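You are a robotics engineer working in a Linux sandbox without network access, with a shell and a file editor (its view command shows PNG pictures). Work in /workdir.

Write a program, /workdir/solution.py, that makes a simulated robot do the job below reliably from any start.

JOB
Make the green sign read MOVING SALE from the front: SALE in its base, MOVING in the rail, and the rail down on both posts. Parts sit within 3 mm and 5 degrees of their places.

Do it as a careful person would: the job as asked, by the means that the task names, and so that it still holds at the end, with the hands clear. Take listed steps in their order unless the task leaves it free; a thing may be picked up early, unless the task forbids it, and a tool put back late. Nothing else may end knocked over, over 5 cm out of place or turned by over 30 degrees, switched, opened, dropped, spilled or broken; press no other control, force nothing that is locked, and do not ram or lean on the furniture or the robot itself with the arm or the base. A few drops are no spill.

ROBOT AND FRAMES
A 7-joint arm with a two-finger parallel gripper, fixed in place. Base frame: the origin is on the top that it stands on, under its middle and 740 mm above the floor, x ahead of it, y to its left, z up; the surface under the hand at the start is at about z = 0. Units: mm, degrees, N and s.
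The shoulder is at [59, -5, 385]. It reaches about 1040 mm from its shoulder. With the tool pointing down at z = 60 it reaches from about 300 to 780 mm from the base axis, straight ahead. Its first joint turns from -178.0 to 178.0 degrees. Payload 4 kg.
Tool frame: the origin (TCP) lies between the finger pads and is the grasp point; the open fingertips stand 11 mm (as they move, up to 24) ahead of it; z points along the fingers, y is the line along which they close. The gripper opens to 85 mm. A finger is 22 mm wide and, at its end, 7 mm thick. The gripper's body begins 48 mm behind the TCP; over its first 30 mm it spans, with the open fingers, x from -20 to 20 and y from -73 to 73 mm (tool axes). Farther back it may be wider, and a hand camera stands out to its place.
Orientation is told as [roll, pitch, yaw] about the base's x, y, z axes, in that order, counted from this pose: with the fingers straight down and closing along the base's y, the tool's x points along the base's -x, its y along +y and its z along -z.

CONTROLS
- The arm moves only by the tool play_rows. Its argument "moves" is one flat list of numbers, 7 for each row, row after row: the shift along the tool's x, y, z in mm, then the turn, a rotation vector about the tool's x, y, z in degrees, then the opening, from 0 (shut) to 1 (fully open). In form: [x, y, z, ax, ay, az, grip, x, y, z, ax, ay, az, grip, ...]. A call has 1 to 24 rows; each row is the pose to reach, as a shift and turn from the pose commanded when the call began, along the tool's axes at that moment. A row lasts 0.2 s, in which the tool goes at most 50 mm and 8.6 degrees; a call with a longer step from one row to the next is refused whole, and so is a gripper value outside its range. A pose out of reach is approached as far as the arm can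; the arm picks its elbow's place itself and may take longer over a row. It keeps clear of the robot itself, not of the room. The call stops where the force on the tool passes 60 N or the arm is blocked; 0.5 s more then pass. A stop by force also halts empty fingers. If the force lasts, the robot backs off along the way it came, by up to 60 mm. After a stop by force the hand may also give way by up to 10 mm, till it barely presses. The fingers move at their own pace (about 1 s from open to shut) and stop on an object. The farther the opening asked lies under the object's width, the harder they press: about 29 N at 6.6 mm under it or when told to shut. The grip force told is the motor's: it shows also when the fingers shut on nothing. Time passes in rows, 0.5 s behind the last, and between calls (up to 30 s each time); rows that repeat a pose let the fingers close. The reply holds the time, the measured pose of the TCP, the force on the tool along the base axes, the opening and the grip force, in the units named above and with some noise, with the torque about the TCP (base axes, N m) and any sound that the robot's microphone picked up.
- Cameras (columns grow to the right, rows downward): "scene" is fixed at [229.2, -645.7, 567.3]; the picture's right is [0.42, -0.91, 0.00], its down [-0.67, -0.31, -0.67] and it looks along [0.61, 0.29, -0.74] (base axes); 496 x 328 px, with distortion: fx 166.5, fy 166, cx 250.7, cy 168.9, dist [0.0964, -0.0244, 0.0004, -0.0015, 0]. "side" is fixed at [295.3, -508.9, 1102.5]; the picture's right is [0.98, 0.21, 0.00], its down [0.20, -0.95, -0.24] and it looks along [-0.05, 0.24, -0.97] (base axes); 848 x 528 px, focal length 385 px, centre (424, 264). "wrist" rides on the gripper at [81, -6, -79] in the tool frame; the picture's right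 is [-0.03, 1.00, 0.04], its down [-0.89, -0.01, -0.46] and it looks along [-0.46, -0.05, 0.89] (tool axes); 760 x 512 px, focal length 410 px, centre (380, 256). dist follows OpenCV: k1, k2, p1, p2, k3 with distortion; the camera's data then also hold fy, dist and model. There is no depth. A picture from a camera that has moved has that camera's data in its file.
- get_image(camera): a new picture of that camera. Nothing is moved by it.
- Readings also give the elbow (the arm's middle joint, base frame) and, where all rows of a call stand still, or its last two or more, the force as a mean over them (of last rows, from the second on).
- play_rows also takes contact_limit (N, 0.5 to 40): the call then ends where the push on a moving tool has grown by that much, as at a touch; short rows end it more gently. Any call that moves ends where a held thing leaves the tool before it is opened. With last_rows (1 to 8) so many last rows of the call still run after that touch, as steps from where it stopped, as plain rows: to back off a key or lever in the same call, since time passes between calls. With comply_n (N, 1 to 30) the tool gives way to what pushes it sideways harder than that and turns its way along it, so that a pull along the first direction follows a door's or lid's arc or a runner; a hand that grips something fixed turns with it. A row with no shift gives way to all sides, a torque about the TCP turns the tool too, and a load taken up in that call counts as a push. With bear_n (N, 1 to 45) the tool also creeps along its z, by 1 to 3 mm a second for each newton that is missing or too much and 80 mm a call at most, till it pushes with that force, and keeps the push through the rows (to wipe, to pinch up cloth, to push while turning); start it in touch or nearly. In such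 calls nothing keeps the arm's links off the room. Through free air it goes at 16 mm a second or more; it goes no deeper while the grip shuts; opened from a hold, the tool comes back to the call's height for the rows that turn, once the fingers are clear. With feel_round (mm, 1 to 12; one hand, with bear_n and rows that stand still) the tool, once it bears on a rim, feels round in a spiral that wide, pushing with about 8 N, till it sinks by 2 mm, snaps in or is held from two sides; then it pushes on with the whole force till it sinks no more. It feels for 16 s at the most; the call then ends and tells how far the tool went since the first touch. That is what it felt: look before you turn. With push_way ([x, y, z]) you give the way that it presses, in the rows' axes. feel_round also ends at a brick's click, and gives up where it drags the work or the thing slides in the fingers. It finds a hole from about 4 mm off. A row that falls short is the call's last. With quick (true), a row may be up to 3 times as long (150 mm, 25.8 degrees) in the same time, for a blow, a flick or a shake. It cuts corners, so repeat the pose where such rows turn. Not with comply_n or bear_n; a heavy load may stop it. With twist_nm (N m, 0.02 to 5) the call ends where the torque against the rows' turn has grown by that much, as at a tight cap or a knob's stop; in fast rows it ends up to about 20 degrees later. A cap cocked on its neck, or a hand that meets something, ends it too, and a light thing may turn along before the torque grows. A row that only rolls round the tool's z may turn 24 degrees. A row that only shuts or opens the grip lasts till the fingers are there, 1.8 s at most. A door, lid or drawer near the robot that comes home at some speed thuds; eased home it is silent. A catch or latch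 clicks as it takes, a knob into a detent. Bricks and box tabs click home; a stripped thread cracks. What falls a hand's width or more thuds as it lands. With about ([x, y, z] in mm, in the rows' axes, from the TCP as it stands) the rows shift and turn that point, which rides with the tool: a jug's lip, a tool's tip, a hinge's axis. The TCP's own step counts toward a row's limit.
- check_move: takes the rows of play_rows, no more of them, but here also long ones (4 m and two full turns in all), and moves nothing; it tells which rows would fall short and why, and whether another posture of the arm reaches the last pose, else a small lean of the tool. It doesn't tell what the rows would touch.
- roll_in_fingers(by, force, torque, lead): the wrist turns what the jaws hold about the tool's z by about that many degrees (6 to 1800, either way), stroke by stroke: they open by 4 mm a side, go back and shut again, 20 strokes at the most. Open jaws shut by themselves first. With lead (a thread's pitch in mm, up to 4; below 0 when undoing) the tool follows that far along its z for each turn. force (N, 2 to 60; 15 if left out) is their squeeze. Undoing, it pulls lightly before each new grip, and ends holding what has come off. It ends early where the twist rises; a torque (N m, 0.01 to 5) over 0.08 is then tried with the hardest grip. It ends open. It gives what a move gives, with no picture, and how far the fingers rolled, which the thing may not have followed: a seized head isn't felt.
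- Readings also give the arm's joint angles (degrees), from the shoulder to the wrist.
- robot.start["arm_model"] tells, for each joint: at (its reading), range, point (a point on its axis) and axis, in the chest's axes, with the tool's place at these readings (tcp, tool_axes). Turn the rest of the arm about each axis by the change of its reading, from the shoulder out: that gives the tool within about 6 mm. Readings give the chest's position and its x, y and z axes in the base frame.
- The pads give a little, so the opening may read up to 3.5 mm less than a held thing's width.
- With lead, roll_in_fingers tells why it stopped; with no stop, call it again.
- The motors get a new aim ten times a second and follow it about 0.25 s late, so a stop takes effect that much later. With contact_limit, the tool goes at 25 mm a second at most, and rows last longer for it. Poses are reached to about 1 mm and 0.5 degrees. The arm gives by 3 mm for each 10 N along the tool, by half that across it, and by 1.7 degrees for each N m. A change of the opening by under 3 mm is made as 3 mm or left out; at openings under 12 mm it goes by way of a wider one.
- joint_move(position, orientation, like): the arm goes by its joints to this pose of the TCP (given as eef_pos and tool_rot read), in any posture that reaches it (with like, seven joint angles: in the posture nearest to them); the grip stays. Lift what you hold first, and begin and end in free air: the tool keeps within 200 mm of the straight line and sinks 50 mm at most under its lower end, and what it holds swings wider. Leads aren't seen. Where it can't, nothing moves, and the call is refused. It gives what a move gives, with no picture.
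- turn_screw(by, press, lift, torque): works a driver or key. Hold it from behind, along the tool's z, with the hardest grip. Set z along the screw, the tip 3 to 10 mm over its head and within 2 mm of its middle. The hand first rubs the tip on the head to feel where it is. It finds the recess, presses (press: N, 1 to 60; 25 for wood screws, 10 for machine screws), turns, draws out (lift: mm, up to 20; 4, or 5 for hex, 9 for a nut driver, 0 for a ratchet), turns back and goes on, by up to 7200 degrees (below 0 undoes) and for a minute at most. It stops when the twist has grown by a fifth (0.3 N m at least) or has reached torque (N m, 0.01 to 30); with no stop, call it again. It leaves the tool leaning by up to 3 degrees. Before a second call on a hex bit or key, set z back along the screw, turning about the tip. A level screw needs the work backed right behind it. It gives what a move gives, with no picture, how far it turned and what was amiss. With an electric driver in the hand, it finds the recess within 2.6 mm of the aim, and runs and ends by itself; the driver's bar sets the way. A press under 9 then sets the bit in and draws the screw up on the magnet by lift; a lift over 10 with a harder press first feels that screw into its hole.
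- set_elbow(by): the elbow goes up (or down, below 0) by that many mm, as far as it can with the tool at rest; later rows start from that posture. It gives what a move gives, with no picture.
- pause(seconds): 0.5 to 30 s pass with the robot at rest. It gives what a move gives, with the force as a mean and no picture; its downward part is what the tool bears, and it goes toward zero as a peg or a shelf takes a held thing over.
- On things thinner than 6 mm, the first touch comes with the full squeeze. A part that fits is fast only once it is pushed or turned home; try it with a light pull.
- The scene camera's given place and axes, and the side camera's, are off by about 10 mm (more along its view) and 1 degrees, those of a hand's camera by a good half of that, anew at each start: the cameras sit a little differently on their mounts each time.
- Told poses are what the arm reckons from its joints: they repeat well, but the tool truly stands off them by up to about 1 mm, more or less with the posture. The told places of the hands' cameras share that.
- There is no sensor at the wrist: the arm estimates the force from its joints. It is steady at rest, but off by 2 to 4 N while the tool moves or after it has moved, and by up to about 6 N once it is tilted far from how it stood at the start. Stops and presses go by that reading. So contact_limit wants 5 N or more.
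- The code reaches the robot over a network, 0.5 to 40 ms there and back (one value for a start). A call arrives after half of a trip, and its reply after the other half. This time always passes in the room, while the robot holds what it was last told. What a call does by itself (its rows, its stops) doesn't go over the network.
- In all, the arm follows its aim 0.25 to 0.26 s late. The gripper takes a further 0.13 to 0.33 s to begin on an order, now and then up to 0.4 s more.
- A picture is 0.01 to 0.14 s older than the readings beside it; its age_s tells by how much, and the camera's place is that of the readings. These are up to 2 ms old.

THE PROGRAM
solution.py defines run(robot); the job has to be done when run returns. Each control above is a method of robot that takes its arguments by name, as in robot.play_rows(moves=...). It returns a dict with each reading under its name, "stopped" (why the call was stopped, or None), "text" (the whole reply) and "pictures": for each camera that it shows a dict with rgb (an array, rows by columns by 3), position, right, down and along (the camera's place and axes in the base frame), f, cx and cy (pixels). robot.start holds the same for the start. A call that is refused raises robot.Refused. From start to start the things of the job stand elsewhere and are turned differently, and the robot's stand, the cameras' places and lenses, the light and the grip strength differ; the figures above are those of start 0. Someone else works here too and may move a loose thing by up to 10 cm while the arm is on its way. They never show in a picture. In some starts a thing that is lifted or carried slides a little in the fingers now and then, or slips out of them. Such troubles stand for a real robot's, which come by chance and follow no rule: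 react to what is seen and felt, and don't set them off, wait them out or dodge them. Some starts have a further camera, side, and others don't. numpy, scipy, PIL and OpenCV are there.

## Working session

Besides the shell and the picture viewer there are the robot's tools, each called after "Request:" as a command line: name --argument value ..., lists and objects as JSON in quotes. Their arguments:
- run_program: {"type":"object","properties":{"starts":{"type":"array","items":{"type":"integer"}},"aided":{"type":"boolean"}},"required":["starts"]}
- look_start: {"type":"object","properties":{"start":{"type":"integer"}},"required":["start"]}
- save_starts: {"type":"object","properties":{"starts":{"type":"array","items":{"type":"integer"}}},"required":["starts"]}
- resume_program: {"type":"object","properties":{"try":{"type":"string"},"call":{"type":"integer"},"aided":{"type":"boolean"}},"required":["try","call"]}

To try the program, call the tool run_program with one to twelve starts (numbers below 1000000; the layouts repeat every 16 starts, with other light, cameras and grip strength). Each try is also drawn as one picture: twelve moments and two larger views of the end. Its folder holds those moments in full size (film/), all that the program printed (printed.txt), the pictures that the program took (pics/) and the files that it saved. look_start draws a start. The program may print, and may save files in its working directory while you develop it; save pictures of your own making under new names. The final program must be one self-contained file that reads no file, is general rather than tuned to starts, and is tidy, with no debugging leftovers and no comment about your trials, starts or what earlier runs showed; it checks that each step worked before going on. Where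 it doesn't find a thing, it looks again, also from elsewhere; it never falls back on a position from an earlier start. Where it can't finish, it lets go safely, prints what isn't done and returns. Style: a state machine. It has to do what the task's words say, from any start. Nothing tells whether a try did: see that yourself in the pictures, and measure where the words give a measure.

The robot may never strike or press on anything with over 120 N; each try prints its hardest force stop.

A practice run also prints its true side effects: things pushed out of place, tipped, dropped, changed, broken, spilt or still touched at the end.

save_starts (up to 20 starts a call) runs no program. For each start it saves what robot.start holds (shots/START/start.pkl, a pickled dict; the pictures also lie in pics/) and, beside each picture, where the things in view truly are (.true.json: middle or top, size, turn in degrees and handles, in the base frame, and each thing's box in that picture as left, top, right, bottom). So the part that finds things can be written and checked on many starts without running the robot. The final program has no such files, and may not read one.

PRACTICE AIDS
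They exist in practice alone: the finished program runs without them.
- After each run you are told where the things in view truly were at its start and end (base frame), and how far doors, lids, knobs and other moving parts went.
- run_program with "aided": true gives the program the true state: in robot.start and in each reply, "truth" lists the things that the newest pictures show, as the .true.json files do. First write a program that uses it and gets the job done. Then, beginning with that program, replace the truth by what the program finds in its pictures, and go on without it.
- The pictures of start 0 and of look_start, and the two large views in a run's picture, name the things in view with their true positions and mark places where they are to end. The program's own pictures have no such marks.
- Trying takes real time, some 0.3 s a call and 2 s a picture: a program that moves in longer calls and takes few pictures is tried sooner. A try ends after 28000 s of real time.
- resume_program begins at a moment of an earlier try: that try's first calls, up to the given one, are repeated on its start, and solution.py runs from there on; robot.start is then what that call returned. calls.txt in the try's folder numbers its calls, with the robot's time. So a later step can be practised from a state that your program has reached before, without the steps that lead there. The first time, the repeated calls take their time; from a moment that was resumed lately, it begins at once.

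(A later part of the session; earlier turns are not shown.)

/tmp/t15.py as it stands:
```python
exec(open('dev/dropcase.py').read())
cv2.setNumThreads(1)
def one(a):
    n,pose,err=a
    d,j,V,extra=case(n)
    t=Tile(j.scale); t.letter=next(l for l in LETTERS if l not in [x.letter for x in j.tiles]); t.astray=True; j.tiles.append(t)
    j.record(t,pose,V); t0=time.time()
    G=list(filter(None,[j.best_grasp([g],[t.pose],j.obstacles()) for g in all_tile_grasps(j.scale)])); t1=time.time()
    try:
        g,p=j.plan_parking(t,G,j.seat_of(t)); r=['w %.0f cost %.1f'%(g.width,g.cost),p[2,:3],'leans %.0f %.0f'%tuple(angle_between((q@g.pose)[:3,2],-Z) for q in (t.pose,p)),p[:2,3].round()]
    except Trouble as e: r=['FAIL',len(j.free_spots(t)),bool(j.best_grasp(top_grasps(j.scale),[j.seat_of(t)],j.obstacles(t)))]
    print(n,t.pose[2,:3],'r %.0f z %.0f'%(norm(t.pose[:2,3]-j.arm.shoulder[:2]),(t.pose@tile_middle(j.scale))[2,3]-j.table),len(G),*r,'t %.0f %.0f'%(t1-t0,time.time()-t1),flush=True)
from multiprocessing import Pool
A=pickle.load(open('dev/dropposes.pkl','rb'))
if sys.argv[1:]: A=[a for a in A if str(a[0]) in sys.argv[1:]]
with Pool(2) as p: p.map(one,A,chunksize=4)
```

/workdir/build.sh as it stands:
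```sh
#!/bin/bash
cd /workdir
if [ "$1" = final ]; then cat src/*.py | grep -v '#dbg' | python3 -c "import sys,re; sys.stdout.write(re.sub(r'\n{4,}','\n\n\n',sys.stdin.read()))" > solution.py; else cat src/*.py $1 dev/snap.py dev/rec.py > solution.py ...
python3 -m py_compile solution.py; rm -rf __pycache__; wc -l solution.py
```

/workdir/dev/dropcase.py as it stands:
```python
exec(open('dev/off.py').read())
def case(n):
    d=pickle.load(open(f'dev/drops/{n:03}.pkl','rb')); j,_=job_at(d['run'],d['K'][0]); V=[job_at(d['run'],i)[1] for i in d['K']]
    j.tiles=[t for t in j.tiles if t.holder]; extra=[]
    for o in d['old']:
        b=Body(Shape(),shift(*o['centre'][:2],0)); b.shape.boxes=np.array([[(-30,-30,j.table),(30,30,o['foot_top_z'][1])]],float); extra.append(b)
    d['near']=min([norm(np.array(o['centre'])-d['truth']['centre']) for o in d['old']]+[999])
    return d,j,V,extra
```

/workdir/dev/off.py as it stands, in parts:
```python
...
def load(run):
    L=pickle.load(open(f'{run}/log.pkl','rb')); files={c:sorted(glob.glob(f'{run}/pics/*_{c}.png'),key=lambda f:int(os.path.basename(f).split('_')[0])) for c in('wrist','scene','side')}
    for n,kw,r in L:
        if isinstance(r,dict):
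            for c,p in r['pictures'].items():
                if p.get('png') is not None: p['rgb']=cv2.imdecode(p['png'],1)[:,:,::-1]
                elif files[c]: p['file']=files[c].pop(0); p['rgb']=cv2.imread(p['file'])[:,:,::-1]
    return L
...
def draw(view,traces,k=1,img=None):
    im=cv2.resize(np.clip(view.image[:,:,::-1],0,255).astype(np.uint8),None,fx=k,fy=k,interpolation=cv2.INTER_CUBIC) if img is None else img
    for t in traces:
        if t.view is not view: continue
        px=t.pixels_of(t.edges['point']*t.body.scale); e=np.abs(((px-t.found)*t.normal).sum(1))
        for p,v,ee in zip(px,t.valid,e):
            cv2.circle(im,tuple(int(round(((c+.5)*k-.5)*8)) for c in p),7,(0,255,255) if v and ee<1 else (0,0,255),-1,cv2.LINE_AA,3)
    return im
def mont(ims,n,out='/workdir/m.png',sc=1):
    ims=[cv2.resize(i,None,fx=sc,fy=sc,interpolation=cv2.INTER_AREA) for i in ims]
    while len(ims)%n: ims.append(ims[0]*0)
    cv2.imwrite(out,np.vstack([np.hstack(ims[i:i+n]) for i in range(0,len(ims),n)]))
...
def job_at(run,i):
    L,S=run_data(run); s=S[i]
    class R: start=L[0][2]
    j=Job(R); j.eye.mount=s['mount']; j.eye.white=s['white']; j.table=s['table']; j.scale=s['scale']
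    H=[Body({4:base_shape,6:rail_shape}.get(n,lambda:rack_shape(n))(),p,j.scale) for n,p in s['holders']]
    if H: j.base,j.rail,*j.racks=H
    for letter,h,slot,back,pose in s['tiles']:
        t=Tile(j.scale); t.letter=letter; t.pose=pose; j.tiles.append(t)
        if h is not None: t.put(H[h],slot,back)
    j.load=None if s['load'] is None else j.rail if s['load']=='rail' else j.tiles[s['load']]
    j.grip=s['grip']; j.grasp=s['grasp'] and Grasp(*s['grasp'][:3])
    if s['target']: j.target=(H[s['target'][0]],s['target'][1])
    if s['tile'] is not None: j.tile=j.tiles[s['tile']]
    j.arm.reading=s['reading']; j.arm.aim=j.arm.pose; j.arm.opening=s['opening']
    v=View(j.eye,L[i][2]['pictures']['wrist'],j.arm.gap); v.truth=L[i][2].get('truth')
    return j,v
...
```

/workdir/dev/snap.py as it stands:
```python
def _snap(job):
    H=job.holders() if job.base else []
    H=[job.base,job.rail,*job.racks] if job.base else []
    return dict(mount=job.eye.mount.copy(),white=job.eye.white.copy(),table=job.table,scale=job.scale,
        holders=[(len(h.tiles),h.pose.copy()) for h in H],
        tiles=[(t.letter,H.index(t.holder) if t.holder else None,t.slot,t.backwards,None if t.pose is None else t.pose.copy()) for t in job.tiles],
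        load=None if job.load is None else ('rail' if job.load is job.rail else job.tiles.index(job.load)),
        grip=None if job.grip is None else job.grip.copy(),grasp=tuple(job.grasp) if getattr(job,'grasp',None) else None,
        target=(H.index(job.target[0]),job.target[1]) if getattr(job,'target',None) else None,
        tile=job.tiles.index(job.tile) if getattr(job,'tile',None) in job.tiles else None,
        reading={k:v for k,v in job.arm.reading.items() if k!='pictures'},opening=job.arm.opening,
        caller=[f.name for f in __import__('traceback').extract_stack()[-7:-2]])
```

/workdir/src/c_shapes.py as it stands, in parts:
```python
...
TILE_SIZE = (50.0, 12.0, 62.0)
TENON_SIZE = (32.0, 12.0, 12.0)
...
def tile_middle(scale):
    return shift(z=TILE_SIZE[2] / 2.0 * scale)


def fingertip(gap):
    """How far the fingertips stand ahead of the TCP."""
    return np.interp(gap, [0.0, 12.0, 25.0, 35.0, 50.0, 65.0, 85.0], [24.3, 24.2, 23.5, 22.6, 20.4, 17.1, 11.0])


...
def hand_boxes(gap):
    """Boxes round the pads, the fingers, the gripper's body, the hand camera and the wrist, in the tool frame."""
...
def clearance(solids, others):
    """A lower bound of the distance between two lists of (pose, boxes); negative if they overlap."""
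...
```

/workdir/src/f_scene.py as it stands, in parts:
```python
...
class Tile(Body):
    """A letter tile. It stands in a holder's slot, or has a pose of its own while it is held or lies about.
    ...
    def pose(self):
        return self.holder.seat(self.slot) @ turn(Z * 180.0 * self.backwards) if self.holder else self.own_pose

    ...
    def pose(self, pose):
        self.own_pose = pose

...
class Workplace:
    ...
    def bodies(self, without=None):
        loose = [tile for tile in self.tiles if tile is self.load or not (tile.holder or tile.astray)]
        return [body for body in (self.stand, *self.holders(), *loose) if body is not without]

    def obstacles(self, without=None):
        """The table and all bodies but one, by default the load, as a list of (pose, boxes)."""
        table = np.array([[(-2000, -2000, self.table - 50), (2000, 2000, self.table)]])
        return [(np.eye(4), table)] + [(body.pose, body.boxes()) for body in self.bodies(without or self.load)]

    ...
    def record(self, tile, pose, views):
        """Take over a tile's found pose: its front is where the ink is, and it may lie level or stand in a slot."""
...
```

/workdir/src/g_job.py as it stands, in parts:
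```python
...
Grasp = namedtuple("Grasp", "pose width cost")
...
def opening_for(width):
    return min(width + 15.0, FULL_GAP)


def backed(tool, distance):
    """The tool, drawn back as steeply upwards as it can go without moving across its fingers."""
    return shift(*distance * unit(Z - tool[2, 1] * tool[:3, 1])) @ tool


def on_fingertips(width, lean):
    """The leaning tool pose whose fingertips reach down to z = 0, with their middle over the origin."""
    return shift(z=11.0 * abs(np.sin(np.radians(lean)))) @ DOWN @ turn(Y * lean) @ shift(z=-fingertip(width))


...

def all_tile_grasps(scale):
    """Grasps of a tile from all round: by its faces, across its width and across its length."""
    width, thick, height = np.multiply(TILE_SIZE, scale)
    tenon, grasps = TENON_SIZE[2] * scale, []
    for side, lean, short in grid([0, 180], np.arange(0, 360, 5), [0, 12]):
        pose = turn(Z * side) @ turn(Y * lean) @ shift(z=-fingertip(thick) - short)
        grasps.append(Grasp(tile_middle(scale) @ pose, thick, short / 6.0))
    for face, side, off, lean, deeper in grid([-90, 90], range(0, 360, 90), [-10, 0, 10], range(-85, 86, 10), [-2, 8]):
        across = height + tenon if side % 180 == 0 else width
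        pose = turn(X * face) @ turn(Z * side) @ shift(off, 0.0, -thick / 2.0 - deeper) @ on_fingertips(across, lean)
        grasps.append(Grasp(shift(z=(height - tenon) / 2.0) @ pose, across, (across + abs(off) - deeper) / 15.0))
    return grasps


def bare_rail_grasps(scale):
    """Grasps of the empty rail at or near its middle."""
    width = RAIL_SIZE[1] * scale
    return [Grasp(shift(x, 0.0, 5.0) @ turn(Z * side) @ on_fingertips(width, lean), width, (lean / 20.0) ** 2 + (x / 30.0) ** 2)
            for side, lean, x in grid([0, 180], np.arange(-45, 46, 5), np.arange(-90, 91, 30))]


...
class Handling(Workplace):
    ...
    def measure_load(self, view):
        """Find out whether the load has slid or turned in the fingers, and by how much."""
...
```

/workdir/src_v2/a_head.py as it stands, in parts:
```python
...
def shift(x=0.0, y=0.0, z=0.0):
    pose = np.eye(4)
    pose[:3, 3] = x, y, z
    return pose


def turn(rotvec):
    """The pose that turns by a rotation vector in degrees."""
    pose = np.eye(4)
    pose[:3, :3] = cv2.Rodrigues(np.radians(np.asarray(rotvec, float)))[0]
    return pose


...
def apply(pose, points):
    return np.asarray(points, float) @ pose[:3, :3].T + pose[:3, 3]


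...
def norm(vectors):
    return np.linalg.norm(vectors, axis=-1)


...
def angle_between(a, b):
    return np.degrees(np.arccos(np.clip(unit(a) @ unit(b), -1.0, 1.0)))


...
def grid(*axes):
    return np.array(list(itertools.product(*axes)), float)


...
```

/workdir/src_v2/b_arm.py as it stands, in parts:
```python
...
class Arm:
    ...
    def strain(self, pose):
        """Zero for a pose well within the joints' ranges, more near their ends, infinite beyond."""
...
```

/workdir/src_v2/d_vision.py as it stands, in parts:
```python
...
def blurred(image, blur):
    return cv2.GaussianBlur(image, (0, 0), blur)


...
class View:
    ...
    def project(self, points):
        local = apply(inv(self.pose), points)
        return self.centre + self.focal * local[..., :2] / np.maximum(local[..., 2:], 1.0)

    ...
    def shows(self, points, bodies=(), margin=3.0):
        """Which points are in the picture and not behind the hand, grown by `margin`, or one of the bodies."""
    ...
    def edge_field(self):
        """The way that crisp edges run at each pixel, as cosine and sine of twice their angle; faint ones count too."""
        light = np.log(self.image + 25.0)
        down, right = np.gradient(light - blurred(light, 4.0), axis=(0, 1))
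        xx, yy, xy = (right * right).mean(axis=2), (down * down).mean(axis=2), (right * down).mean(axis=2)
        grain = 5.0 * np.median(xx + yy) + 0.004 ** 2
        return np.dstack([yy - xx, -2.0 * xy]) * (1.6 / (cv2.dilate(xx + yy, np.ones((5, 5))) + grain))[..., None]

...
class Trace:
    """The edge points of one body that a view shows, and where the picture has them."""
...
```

```bash
cd /workdir && cat > /tmp/t16.py <<'E'
exec(open('dev/dropcase.py').read())
A={a[0]:a for a in pickle.load(open('dev/dropposes.pkl','rb'))}
ims=[]
for n in (16,29,32,61,62,63):
    d,j,V,extra=case(n); pose=A[n][1]
    t=Tile(j.scale); t.letter='Q'; t.astray=True; j.tiles.append(t); j.record(t,pose,V)
    v=max(V,key=lambda v:v.shows(apply(pose,grid([-20,20],[0],[0,60])),j.bodies(t)).sum()-norm(v.pose[:2,3]-pose[:2,3])/300)
    c=v.project(pose[:3,3]).astype(int); im=cv2.copyMakeBorder(v.image[:,:,::-1].astype(np.uint8),150,150,150,150,0)[c[1]+40:c[1]+260,c[0]+40:c[0]+260]
    ims.append(cv2.resize(im,(400,400)))
    R=[]
    for g in all_tile_grasps(j.scale):
        tool=t.pose@g.pose
        if angle_between(tool[:3,2],-Z)>61: continue
        hand = np.concatenate([hand_boxes(opening_for(g.width)), hand_boxes(g.width + 2.0)[[0, 4]]])
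        R.append((g.width,j.arm.strain(tool)<np.inf,j.arm.strain(backed(tool,75))<np.inf,clearance([(tool,hand)],j.obstacles()),clearance([(tool,hand)],j.obstacles()[:1])))
    R=np.array(R)
    for w in np.unique(R[:,0]):
        r=R[R[:,0]==w]; ok=r[(r[:,1]>0)]; ok2=r[(r[:,1]>0)&(r[:,2]>0)]
        print(n,'w %.0f'%w,len(r),'reach',len(ok),len(ok2),'room all %.1f'%r[:,3].max(),'room reach',ok[:,3].max().round(1) if len(ok) else None,ok2[:,3].max().round(1) if len(ok2) else None)
mont(ims,3)
E
python3 /tmp/t16.py
```

```text
16 w 11 40 reach 40 40 room all -23.9 room reach -23.9 -23.9
16 w 47 144 reach 72 72 room all -1.0 room reach -1.0 -1.0
16 w 70 132 reach 48 42 room all 1.0 room reach 0.4 0.4
29 w 48 144 reach 36 36 room all 1.0 room reach 0.2 0.2
29 w 71 144 reach 81 81 room all -6.6 room reach -6.7 -6.7
32 w 48 144 reach 50 34 room all -2.3 room reach -2.7 -3.1
32 w 71 144 reach 30 30 room all 1.0 room reach -6.6 -6.6
61 w 49 144 reach 60 48 room all -3.3 room reach -11.5 -17.0
61 w 73 144 reach 64 64 room all -9.8 room reach -9.8 -9.8
62 w 49 144 reach 70 70 room all -4.0 room reach -4.0 -4.0
62 w 73 144 reach 93 93 room all 1.0 room reach -6.4 -6.4
63 w 12 20 reach 20 20 room all -46.0 room reach -46.0 -46.0
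63 w 49 144 reach 144 144 room all -3.3 room reach -3.3 -3.3
63 w 73 144 reach 42 22 room all 1.0 room reach 1.0 1.0
```

View /workdir/m.png

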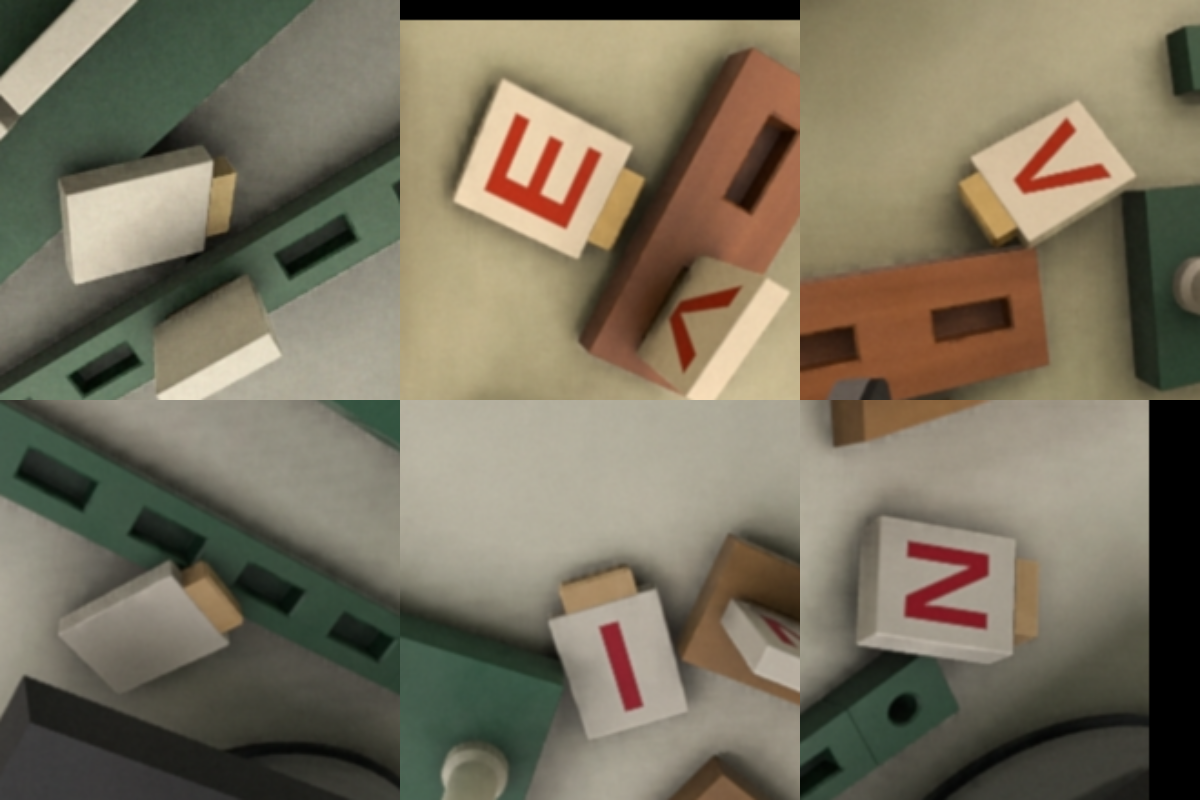

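```bash
cd /workdir && cat > /tmp/sub.py <<'E'
def sub(f,a,b,n=1):
    f='/workdir/src/'+f if '/' not in f else f
    s=open(f).read(); assert s.count(a)>=1,(f,a); open(f,'w').write(s.replace(a,b) if n==0 else s.replace(a,b,n))
def cut(f,a,b,new):
    f='/workdir/src/'+f if '/' not in f else f
    s=open(f).read(); i=s.index(a); k=s.index(b,i); open(f,'w').write(s[:i]+new+s[k:])
E
python3 - <<'E'
exec(open('/tmp/sub.py').read())
cut('g_job.py','def all_tile_grasps','def bare_rail_grasps','''def all_tile_grasps(scale):
    """Grasps of a tile from all round: by its faces, across its width, across its length and across its tenon."""
    (width, thick, height), (tenon_width, _, tenon) = np.multiply([TILE_SIZE, TENON_SIZE], scale)
    grasps = [Grasp(tile_middle(scale) @ turn(Z * side) @ turn(Y * lean) @ shift(z=-fingertip(thick) - short), thick, short / 6.0)
              for side, lean, short in grid([0, 180], np.arange(0, 360, 5), [0, 12])]
    middle = (height - tenon) / 2.0
    spans = [(shift(z=middle + off) @ turn(Y * 90.0), width, 3.0 + abs(off) / 12.0) for off in range(-20, 31, 10)]
    spans += [(shift(off, 0.0, middle), height + tenon, 5.0 + abs(off) / 12.0) for off in (-16, -8, 0, 8, 16)]
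    spans += [(shift(z=-tenon - 2.0) @ turn(Y * 90.0), tenon_width, 7.0)]
    for place, across, cost in spans:
        for face, side, lean, depth in grid([-90, 90], [0, 180], range(-85, 86, 10), [6.0, thick - 2.0, 20.0]):
            pose = place @ turn(X * face) @ turn(Z * side) @ shift(z=thick / 2.0 - depth) @ on_fingertips(across, lean)
            grasps.append(Grasp(pose, across, cost + (10.0 / depth) ** 2))
    return grasps


''')
E
timeout 570 python3 /tmp/t15.py 2>&1 | sort -n | cut -c1-110 | awk 'NR%3==0 || /FAIL/ || /^(16|29|32|61|62) /'; cat /tmp/t4.py /tmp/t5.py
```

```text
3 [0.16 0.91 0.39] r 638 z 24 146 w 49 cost 8.4 [0. 0. 1.] leans 33 35 [  60. -490.] t 1 0
6 [0. 1. 0.] r 404 z 6 88 w 49 cost 10.6 [0. 0. 1.] leans 35 55 [ 405. -289.] t 1 0
9 [ 0.05  0.96 -0.28] r 401 z 15 135 w 46 cost 7.6 [-0.  1.  0.] leans 12 5 [ 504. -207.] t 1 0
14 [ 0.95  0.08 -0.32] r 474 z 33 156 w 11 cost 8.4 [0. 0. 1.] leans 49 60 [406. 347.] t 1 0
16 [-0.4   0.85  0.35] r 268 z 26 21 w 47 cost 10.9 [0. 0. 1.] leans 32 45 [406. 347.] t 1 0
18 [-0.  1.  0.] r 649 z 6 318 w 47 cost 10.4 [0. 0. 1.] leans 45 45 [ 504. -207.] t 1 0
22 [-0.  1.  0.] r 545 z 6 251 w 49 cost 7.2 [-0.  1.  0.] leans 5 5 [484. 245.] t 1 1
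25 [ 1.   -0.01  0.01] r 387 z 47 212 w 74 cost 7.1 [1. 0. 0.] leans 5 5 [668.  53.] t 1 0
29 [ 0. -1.  0.] r 287 z 6 8 w 48 cost 8.8 [ 0. -1.  0.] leans 5 5 [628. -50.] t 1 0
32 [ 0.44 -0.9   0.01] r 194 z 16 2 w 48 cost 16.1 [0. 0. 1.] leans 50 45 [628. -50.] t 1 0
35 [0. 0. 1.] r 439 z 41 168 w 11 cost 1.8 [0. 0. 1.] leans 0 0 [435. 375.] t 1 0
39 [-0.5  -0.25  0.83] r 370 z 67 149 w 48 cost 6.2 [0. 0. 1.] leans 32 5 [540. 224.] t 1 0
42 [-0. -1. -0.] r 223 z 6 39 w 48 cost 10.6 [0. 0. 1.] leans 35 55 [540. 224.] t 1 0
46 [ 0. -1.  0.] r 599 z 6 76 w 74 cost 9.2 [ 0. -1.  0.] leans 5 5 [504. 207.] t 1 0
49 [-0.86  0.52 -0.  ] r 342 z 25 43 w 74 cost 9.9 [-1. -0.  0.] leans 4 35 [504. 207.] t 1 0
53 [ 0.02  0.9  -0.44] r 375 z 18 97 w 47 cost 8.9 [-0.  1.  0.] leans 1 25 [520. 167.] t 1 0
57 [-0. -0.  1.] r 719 z 60 248 w 11 cost 1.8 [0. 0. 1.] leans 5 5 [572. 137.] t 1 0
61 [-0.09  0.95 -0.29] r 179 z 20 0 FAIL 34 True t 1 0
62 [ 0. -1.  0.] r 330 z 6 26 w 32 cost 11.5 [ 0. -1.  0.] leans 5 5 [483. 154.] t 1 0
64 [ 0. -1.  0.] r 569 z 6 329 w 49 cost 7.2 [ 0. -1.  0.] leans 5 5 [484. 245.] t 1 1
exec(open('dev/off.py').read())
rng=np.random.default_rng(0)
for run in sys.argv[1:]:
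    L,S=run_data(run)
    K=[i for i,s in S.items() if s['load']=='rail']
    for i in K:
        j,v=job_at(run,i); g0=j.grip; out=[]
        for sl,ro in ((0,0),(3,0),(6,2),(4,-3)):
            pads=shift(z=11); j.grip=pads@inv(shift(z=sl)@turn(Y*ro))@inv(pads)@g0; j.load.pose=v.tool@j.grip
            j.measure_load(v); d=inv(g0)@j.grip; out.append([d[0,3],d[2,3],turn_of(d)[1]])
        print(run[-8:],i,sum(map(bool,j.rail.tiles)),*np.round(out,1))
exec(open('dev/off.py').read())
E=[]
for run in sys.argv[1:]:
    L,S=run_data(run); print(run); g0=None; n=0
    for i,s in S.items():
        if not isinstance(s['load'],int): g0=None; continue
        j,v=job_at(run,i)
        if g0 is None: g0=j.grip; n=0
        n+=1
        if n>2: continue
        j.grip=g0; j.load.pose=v.tool@g0
        t0=time.time(); j.measure_load(v); g=j.grip; dt=time.time()-t0
        c0=apply(v.tool@g0,[0,0,25*j.scale]); c=apply(v.tool@g,[0,0,25*j.scale])
        T=min([t for t in v.truth if t['name']=='letter tile'],key=lambda t:norm(t['centre']-c0))
        M=(v.tool@g0)[:3,:3].T; e0=M@(T['centre']-c0); e=M@(T['centre']-c)
        E.append([n,*e0,*e])
        if norm(e0)>2 or norm(e)>1.7: print(' ',i,n,'true slide',e0,'err',e,'tilt',T['tilt'],'%.1f'%angle_between((v.tool@g)[:3,2],Z),'%.1fs'%dt)
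E=np.array(E); m=norm(E[:,1:4])<2; print(E[m].std(0),E[m].mean(0))
```

```bash
cd /workdir && sed -i 's/t=Tile(j.scale); t.letter=letter; t.pose=pose; j.tiles.append(t)/t=Tile(j.scale); t.letter=letter; t.pose=pose; j.tiles.append(t); t.astray=bool(more and more[0])/; s/for letter,h,slot,back,pose in s/for letter,h,slot,back,pose,*more in s/' dev/off.py && sed -i "s/None if t.pose is None else t.pose.copy()) for t in job.tiles/t.pose.copy(),t.astray) for t in job.tiles or [t for r in job.racks for t in r.tiles if t]/" dev/snap.py && (timeout 500 python3 /tmp/t5.py runs/014_start{15,20,22} & timeout 500 python3 /tmp/t4.py runs/014_start{15,20,22} > /tmp/o4; wait; cat /tmp/o4); ./build.sh
```

```text
runs/014_start15
  57 1 true slide [ 0.1   1.35 -5.78] err [ 0.1   1.35 -5.78] tilt 0 0.2 1.0s
  60 2 true slide [-0.49  0.66 -6.28] err [-1.15  0.65 -0.27] tilt 1 1.4 0.6s
  78 1 true slide [-1.69  0.95  0.15] err [-1.69  0.95  0.15] tilt 0 0.2 0.6s
  81 2 true slide [-1.64  0.44 -0.19] err [-1.64  0.44 -0.19] tilt 0 0.0 0.8s
  99 1 true slide [ 0.22  0.5  -3.7 ] err [ 0.22  0.5  -3.7 ] tilt 1 0.2 0.5s
  102 2 true slide [ 0.75  0.63 -3.81] err [ 0.45  0.63 -0.28] tilt 0 0.4 0.6s
  122 1 true slide [-1.57  0.96  0.41] err [-1.57  0.96  0.41] tilt 0 0.4 0.7s
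  125 2 true slide [-1.47  1.15  0.43] err [-1.47  1.15  0.43] tilt 0 0.0 0.7s
  203 1 true slide [-1.26  0.89 -1.63] err [-1.25  0.89  0.87] tilt 2 1.6 0.6s
  206 2 true slide [-1.36  0.53 -1.97] err [-1.21  0.52  0.5 ] tilt 4 4.7 0.6s
  229 2 true slide [-1.43  1.16 -0.23] err [-1.43  1.16 -0.23] tilt 0 0.1 0.7s
  249 1 true slide [-1.16  1.13 -3.17] err [-1.65  1.13  0.34] tilt 2 1.6 0.5s
  252 2 true slide [-0.95  1.18 -3.34] err [-3.64  1.19 -5.94] tilt 0 8.3 0.5s
  273 1 true slide [ 0.03  0.95 -9.01] err [-1.2   0.95 -6.99] tilt 4 0.7 0.6s
  276 2 true slide [ 0.21  1.87 -9.93] err [-0.62  1.86 -0.84] tilt 0 0.3 0.6s
runs/014_start20
  99 1 true slide [ 0.08 -0.05 -4.72] err [-0.92 -0.06 -0.18] tilt 2 1.3 0.8s
  102 2 true slide [ 0.13  0.24 -4.64] err [ 0.11  0.23 -0.62] tilt 5 3.9 0.6s
  141 1 true slide [-0.71 -0.3  -4.58] err [-0.96 -0.29  0.41] tilt 0 0.7 0.6s
  144 2 true slide [-0.67  0.09 -4.29] err [-0.93  0.09  0.71] tilt 0 0.5 1.0s
  226 1 true slide [ 0.4  -0.46 -6.56] err [ 0.89 -0.44 -0.05] tilt 1 1.4 0.6s
  229 2 true slide [ 0.68 -0.25 -5.82] err [ 0.5  -0.24  0.18] tilt 1 1.8 0.7s
  268 1 true slide [ 0.78 -0.03 -4.85] err [ 1.27 -0.04  0.13] tilt 2 1.4 0.6s
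  271 2 true slide [ 0.62  0.72 -5.  ] err [ 0.83  0.71 -0.53] tilt 5 5.1 0.6s
runs/014_start22
  59 1 true slide [  0.79  -0.02 -15.77] err [-0.68  0.01  1.27] tilt 3 3.1 0.8s
  62 2 true slide [ -0.65  -0.22 -15.94] err [-0.6  -0.19  0.06] tilt 0 0.3 0.6s
[0.5  0.91 0.5  0.34 0.91 0.5  0.34] [ 1.5  -0.49  0.38 -0.09 -0.49  0.38 -0.09]
_start15 143 0 [0. 0. 0.] [-0.2 -0.6  0.7] [-0.8 -0.1  1. ] [-0.4 -0.6  0.7]
_start15 297 6 [ 0. -0. -0.] [ 0.   0.5 -0. ] [ 0.6  6.  -2. ] [-0.2 -1.   0.7]
_start15 300 6 [ 0. -0. -0.] [-0.   0.5 -0. ] [ 0.1  1.5 -0.5] [-0.2 -1.5  0.7]
_start20 162 0 [0. 0. 0.] [ 0.5 -0.1 -0.7] [ 0.1 -0.7 -0.2] [ 1.2  0.3 -0.7]
1675 solution.py
```

```bash
cd /workdir && cat > /tmp/t17.py <<'E'
exec(open('dev/off.py').read())
run='runs/014_start15'; ims=[]; im2=[]
for i in (57,252,273):
    j,v=job_at(run,i); j.load.pose=v.tool@j.grip
    tr=Trace(v,j.load,(),False,0.0)
    ims.append(draw(v,[tr],2)[300:1000,560:1060]); f=norm(v.edge_field); im2.append(cv2.cvtColor(cv2.resize(np.clip(f*160,0,255).astype(np.uint8),None,fx=2,fy=2),cv2.COLOR_GRAY2BGR)[300:1000,560:1060])
mont(ims+im2,3,sc=0.8)
E
python3 /tmp/t17.py
```

```text
(no output)
```

View /workdir/m.png

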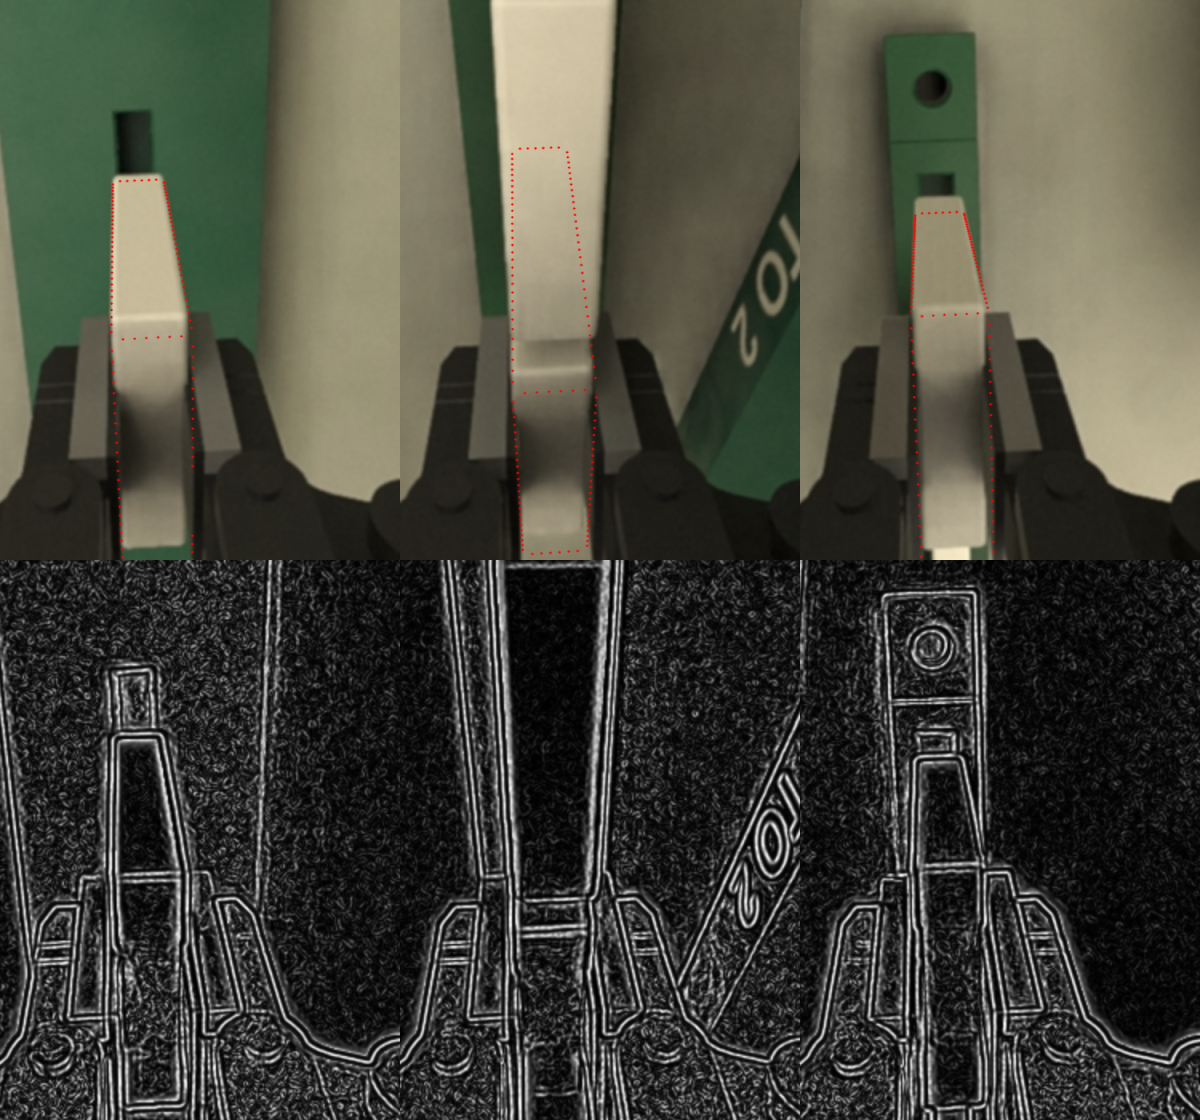

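```bash
cd /workdir && python3 - <<'E'
exec(open('/tmp/sub.py').read())
sub('d_vision.py','''        down, right = np.gradient(light - blurred(light, 4.0), axis=(0, 1))
''','''        slope, crisp = (np.array(np.gradient(image, axis=(0, 1))) for image in (light, light - blurred(light, 4.0)))
        down, right = np.where((slope ** 2).sum(axis=0) < (crisp ** 2).sum(axis=0), slope, crisp)
''')
E
(timeout 500 python3 /tmp/t5.py runs/014_start{15,20,22} & timeout 500 python3 /tmp/t4.py runs/014_start{15,20,22} > /tmp/o4; wait; cat /tmp/o4); timeout 400 python3 /tmp/t14.py 0 3 4 10 13 14 18 25 33 35 39 44 47 53 61 63 | sort -n;  ./build.sh
```

```text
runs/014_start15
  57 1 true slide [ 0.1   1.35 -5.78] err [-0.64  1.33  0.23] tilt 0 0.8 1.0s
  60 2 true slide [-0.49  0.66 -6.28] err [-1.15  0.65 -0.27] tilt 1 1.4 0.6s
  78 1 true slide [-1.69  0.95  0.15] err [-1.69  0.95  0.15] tilt 0 0.2 0.6s
  81 2 true slide [-1.64  0.44 -0.19] err [-1.64  0.44 -0.19] tilt 0 0.0 0.6s
  99 1 true slide [ 0.22  0.5  -3.7 ] err [-0.52  0.51 -1.18] tilt 1 0.6 0.7s
  102 2 true slide [ 0.75  0.63 -3.81] err [ 0.93  0.63 -0.84] tilt 0 1.9 0.6s
  122 1 true slide [-1.57  0.96  0.41] err [-1.57  0.96  0.41] tilt 0 0.4 0.5s
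  125 2 true slide [-1.47  1.15  0.43] err [-1.47  1.15  0.43] tilt 0 0.0 0.8s
  203 1 true slide [-1.26  0.89 -1.63] err [-1.25  0.89  0.87] tilt 2 1.6 0.6s
  206 2 true slide [-1.36  0.53 -1.97] err [-1.21  0.52  0.5 ] tilt 4 4.7 0.7s
  229 2 true slide [-1.43  1.16 -0.23] err [-1.43  1.16 -0.23] tilt 0 0.1 0.5s
  249 1 true slide [-1.16  1.13 -3.17] err [-1.65  1.13  0.34] tilt 2 1.6 0.5s
  252 2 true slide [-0.95  1.18 -3.34] err [-1.19  1.19  0.17] tilt 0 0.8 0.5s
  273 1 true slide [ 0.03  0.95 -9.01] err [-0.66  0.94  0.54] tilt 4 3.7 0.5s
  276 2 true slide [ 0.21  1.87 -9.93] err [-0.62  1.86 -0.84] tilt 0 0.3 0.6s
runs/014_start20
  99 1 true slide [ 0.08 -0.05 -4.72] err [-0.92 -0.06 -0.18] tilt 2 1.3 0.6s
  102 2 true slide [ 0.13  0.24 -4.64] err [-0.35  0.22 -0.09] tilt 5 5.4 0.5s
  141 1 true slide [-0.71 -0.3  -4.58] err [-0.96 -0.29  0.41] tilt 0 0.7 0.5s
  144 2 true slide [-0.67  0.09 -4.29] err [-0.93  0.09  0.71] tilt 0 0.5 0.5s
  226 1 true slide [ 0.4  -0.46 -6.56] err [ 0.89 -0.44 -0.05] tilt 1 1.4 0.5s
  229 2 true slide [ 0.68 -0.25 -5.82] err [ 0.5  -0.24  0.18] tilt 1 1.8 0.5s
  268 1 true slide [ 0.78 -0.03 -4.85] err [ 1.27 -0.04  0.13] tilt 2 1.4 0.8s
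  271 2 true slide [ 0.62  0.72 -5.  ] err [ 0.83  0.71 -0.53] tilt 5 5.1 0.5s
runs/014_start22
  59 1 true slide [  0.79  -0.02 -15.77] err [-0.68  0.01  1.27] tilt 3 3.1 0.7s
  62 2 true slide [ -0.65  -0.22 -15.94] err [-0.6  -0.19  0.06] tilt 0 0.3 0.6s
[0.5  0.91 0.5  0.34 0.88 0.5  0.35] [ 1.5  -0.49  0.38 -0.09 -0.52  0.38 -0.07]
_start15 143 0 [0. 0. 0.] [-0.2 -0.6  0.7] [-0.8 -0.1  1. ] [-0.4 -0.6  0.7]
_start15 297 6 [ 0. -0. -0.] [-0.8 16.   2.2] [-0.3 20.   1. ] [-1.2 16.6  3.7]
_start15 300 6 [ 0. -0. -0.] [-0.7 17.   2.2] [-0.2 19.5  1. ] [-0.7 17.   2.2]
_start20 162 0 [0. 0. 0.] [0.3 0.4 0. ] [ 0.1 -0.2 -0.2] [0.  0.4 0. ]
0 | 58 q 0.98 [61. 51.] [0. 0.] [0.4 1.3 0.5] 0.0 ink 0.00/1.0 0.14/1.0  | 21 q 0.34 [22. 13.] [-8. -6.]
3 | 69 q 0.87 [68. 50.] [-0.  1.] [0.2 0.7 0.5] -0.7 ink 0.00/0.0 0.00/3.8  | 15 q 0.37 [11.  3.] [-8. -8.]
4 | 50 q 0.78 [51. 46.] [-1. -1.] [-0.   0.4 -1.1] -0.1 ink 0.00/0.0 0.00/2.4  | 17 q 0.10 [15. 11.] [8. 8.]
10 | 41 q 0.71 [30. 25.] [-4. -4.] [ 0.6  0.  -2.5] -0.1 ink 0.21/2.6 0.00/0.0  | 13 q 0.95 [12.  7.] [ 4. 10.]
13 | 20 q 0.82 [15. 12.] [3. 4.] [-9.  10.5 10. ] -8.5 ink 0.00/1.0 0.00/0.0 BAD | 17 q 0.29 [16.  0.] [-17. -13.]
14 | 39 q 0.98 [40. 34.] [-0. -4.] [-0.3 -0.2  0.3] 1.5 ink 0.00/1.4 0.15/1.0  | 17 q 0.47 [10.  6.] [8. 8.]
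18 | 32 q 0.74 [32. 31.] [0. 0.] [-0.8 -0.4 -0.3] -0.6 ink 0.00/0.0 0.00/1.9  | 18 q 0.55 [18. 14.] [24. 24.]
25 | 27 q 0.99 [28. 24.] [0. 0.] [-8.2  8.3 -0.5] -0.5 ink 0.16/0.6 0.00/0.3 BAD | 17 q 0.27 [13.  7.] [-3.  1.]
33 | 25 q 0.93 [26. 23.] [-11. -10.] [-0.1 -0.5 -0.5] -0.3 ink 0.00/1.2 0.00/0.0  | 17 q 0.37 [13.  9.] [-2. -1.]
35 | 36 q 0.82 [40. 35.] [ 0. 11.] [-0.  -0.3 -0.1] 0.7 ink 0.00/1.0 0.21/1.0  | 26 q 0.53 [22. 23.] [0. 0.]
39 | 39 q 0.99 [43. 34.] [-5.  0.] [ 0.  -0.1  0. ] -0.9 ink 0.00/0.7 0.19/2.0  | 15 q 0.24 [8. 3.] [-6. -6.]
44 | 46 q 0.94 [45. 37.] [-0. 11.] [ 0.4 -0.4  0.2] 0.5 ink 0.14/1.9 0.00/1.0  | 18 q 0.38 [16. 11.] [ -5. -10.]
47 | 55 q 0.97 [55. 48.] [-0.  6.] [ 0.1 -0.4 -0.3] 0.2 ink 0.13/1.0 0.00/1.0  | 23 q 0.52 [22. 17.] [-12.  -3.]
53 | 39 q 0.98 [37. 28.] [ 0. -4.] [-0.9 -0.4  0.9] 0.0 ink 0.00/0.0 0.00/1.5  | 9 q 0.56 [7. 3.] [-4. -4.]
61 | 45 q 0.89 [44. 33.] [ 0. -1.] [ 0.3 -0.5  0.8] -0.1 ink 0.00/3.4 0.00/0.0  | 16 q 0.49 [16. 10.] [26. 34.]
63 | 39 q 0.90 [32. 28.] [-0. -0.] [ 0.3 -0.7 -0. ] -0.4 ink 0.25/2.2 0.00/0.0 
1676 solution.py
```

```bash
cd /workdir && cat > /tmp/t18.py <<'E'
exec(open('dev/off.py').read())
for run in sorted(glob.glob('runs/014_*')):
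    S=pickle.load(open(run+'/snaps.pkl','rb'))
    for i in [i for i,s in S.items() if s['load']=='rail']:
        j,v=job_at(run,i); g0=j.grip
        T=[t for t in v.truth or [] if t['name']=='sign rail']
        j.measure_load(v)
        if T: print(run,i,*[T[0]['centre']-apply(v.tool@g,[0,0,11*j.scale]) for g in (g0,j.grip)],T[0]['tilt'],'%.1f'%angle_between((v.tool@j.grip)[:3,2],Z))
E
python3 /tmp/t18.py
```

```text
runs/014_start0 288 [0.12 0.18 0.42] [0.12 0.18 0.42] 0 0.2
runs/014_start0 291 [-0.53  0.62  0.26] [-0.53  0.62  0.26] 0 0.2
runs/014_start11 147 [ 0.96 -0.27  1.34] [ 0.96 -0.27  1.34] 1 0.2
runs/014_start11 303 [0.27 1.36 0.62] [0.27 1.36 0.62] 0 0.2
runs/014_start11 306 [0.54 0.95 1.24] [0.54 0.95 1.24] 0 0.2
runs/014_start12 304 [ 0.12 -0.83 -0.09] [ 0.12 -0.83 -0.09] 0 0.2
runs/014_start12 307 [ 0.43 -1.03 -0.13] [ 0.43 -1.03 -0.13] 0 0.2
runs/014_start14 153 [  0.25  -1.79 -78.33] [  0.36  -0.79 -87.83] 0 0.1
runs/014_start15 143 [ 1.1  -0.14 -0.1 ] [ 1.1  -0.14 -0.1 ] 0 0.0
runs/014_start15 297 [0.88 0.27 1.05] [0.88 0.27 1.05] 0 0.3
runs/014_start15 300 [1.34 0.45 0.97] [1.34 0.45 0.97] 0 0.2
runs/014_start20 162 [-0.54  1.06  0.04] [-0.54  1.06  0.04] 0 0.0
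runs/014_start5 280 [ 0.1  -0.85 -0.03] [ 0.09 -0.85 -1.53] 0 0.2
runs/014_start5 283 [-0.47 -0.73 -0.44] [-0.47 -0.72 -1.94] 0 0.2
runs/014_start9 145 [-0.43 -0.52  0.2 ] [-0.43 -0.52  0.2 ] 0 0.1
runs/014_start9 302 [-0.03 -0.66  1.12] [-0.03 -0.66  1.12] 0 0.2
runs/014_start9 305 [-0.74 -0.35  0.68] [-0.74 -0.35  0.68] 0 0.2
```

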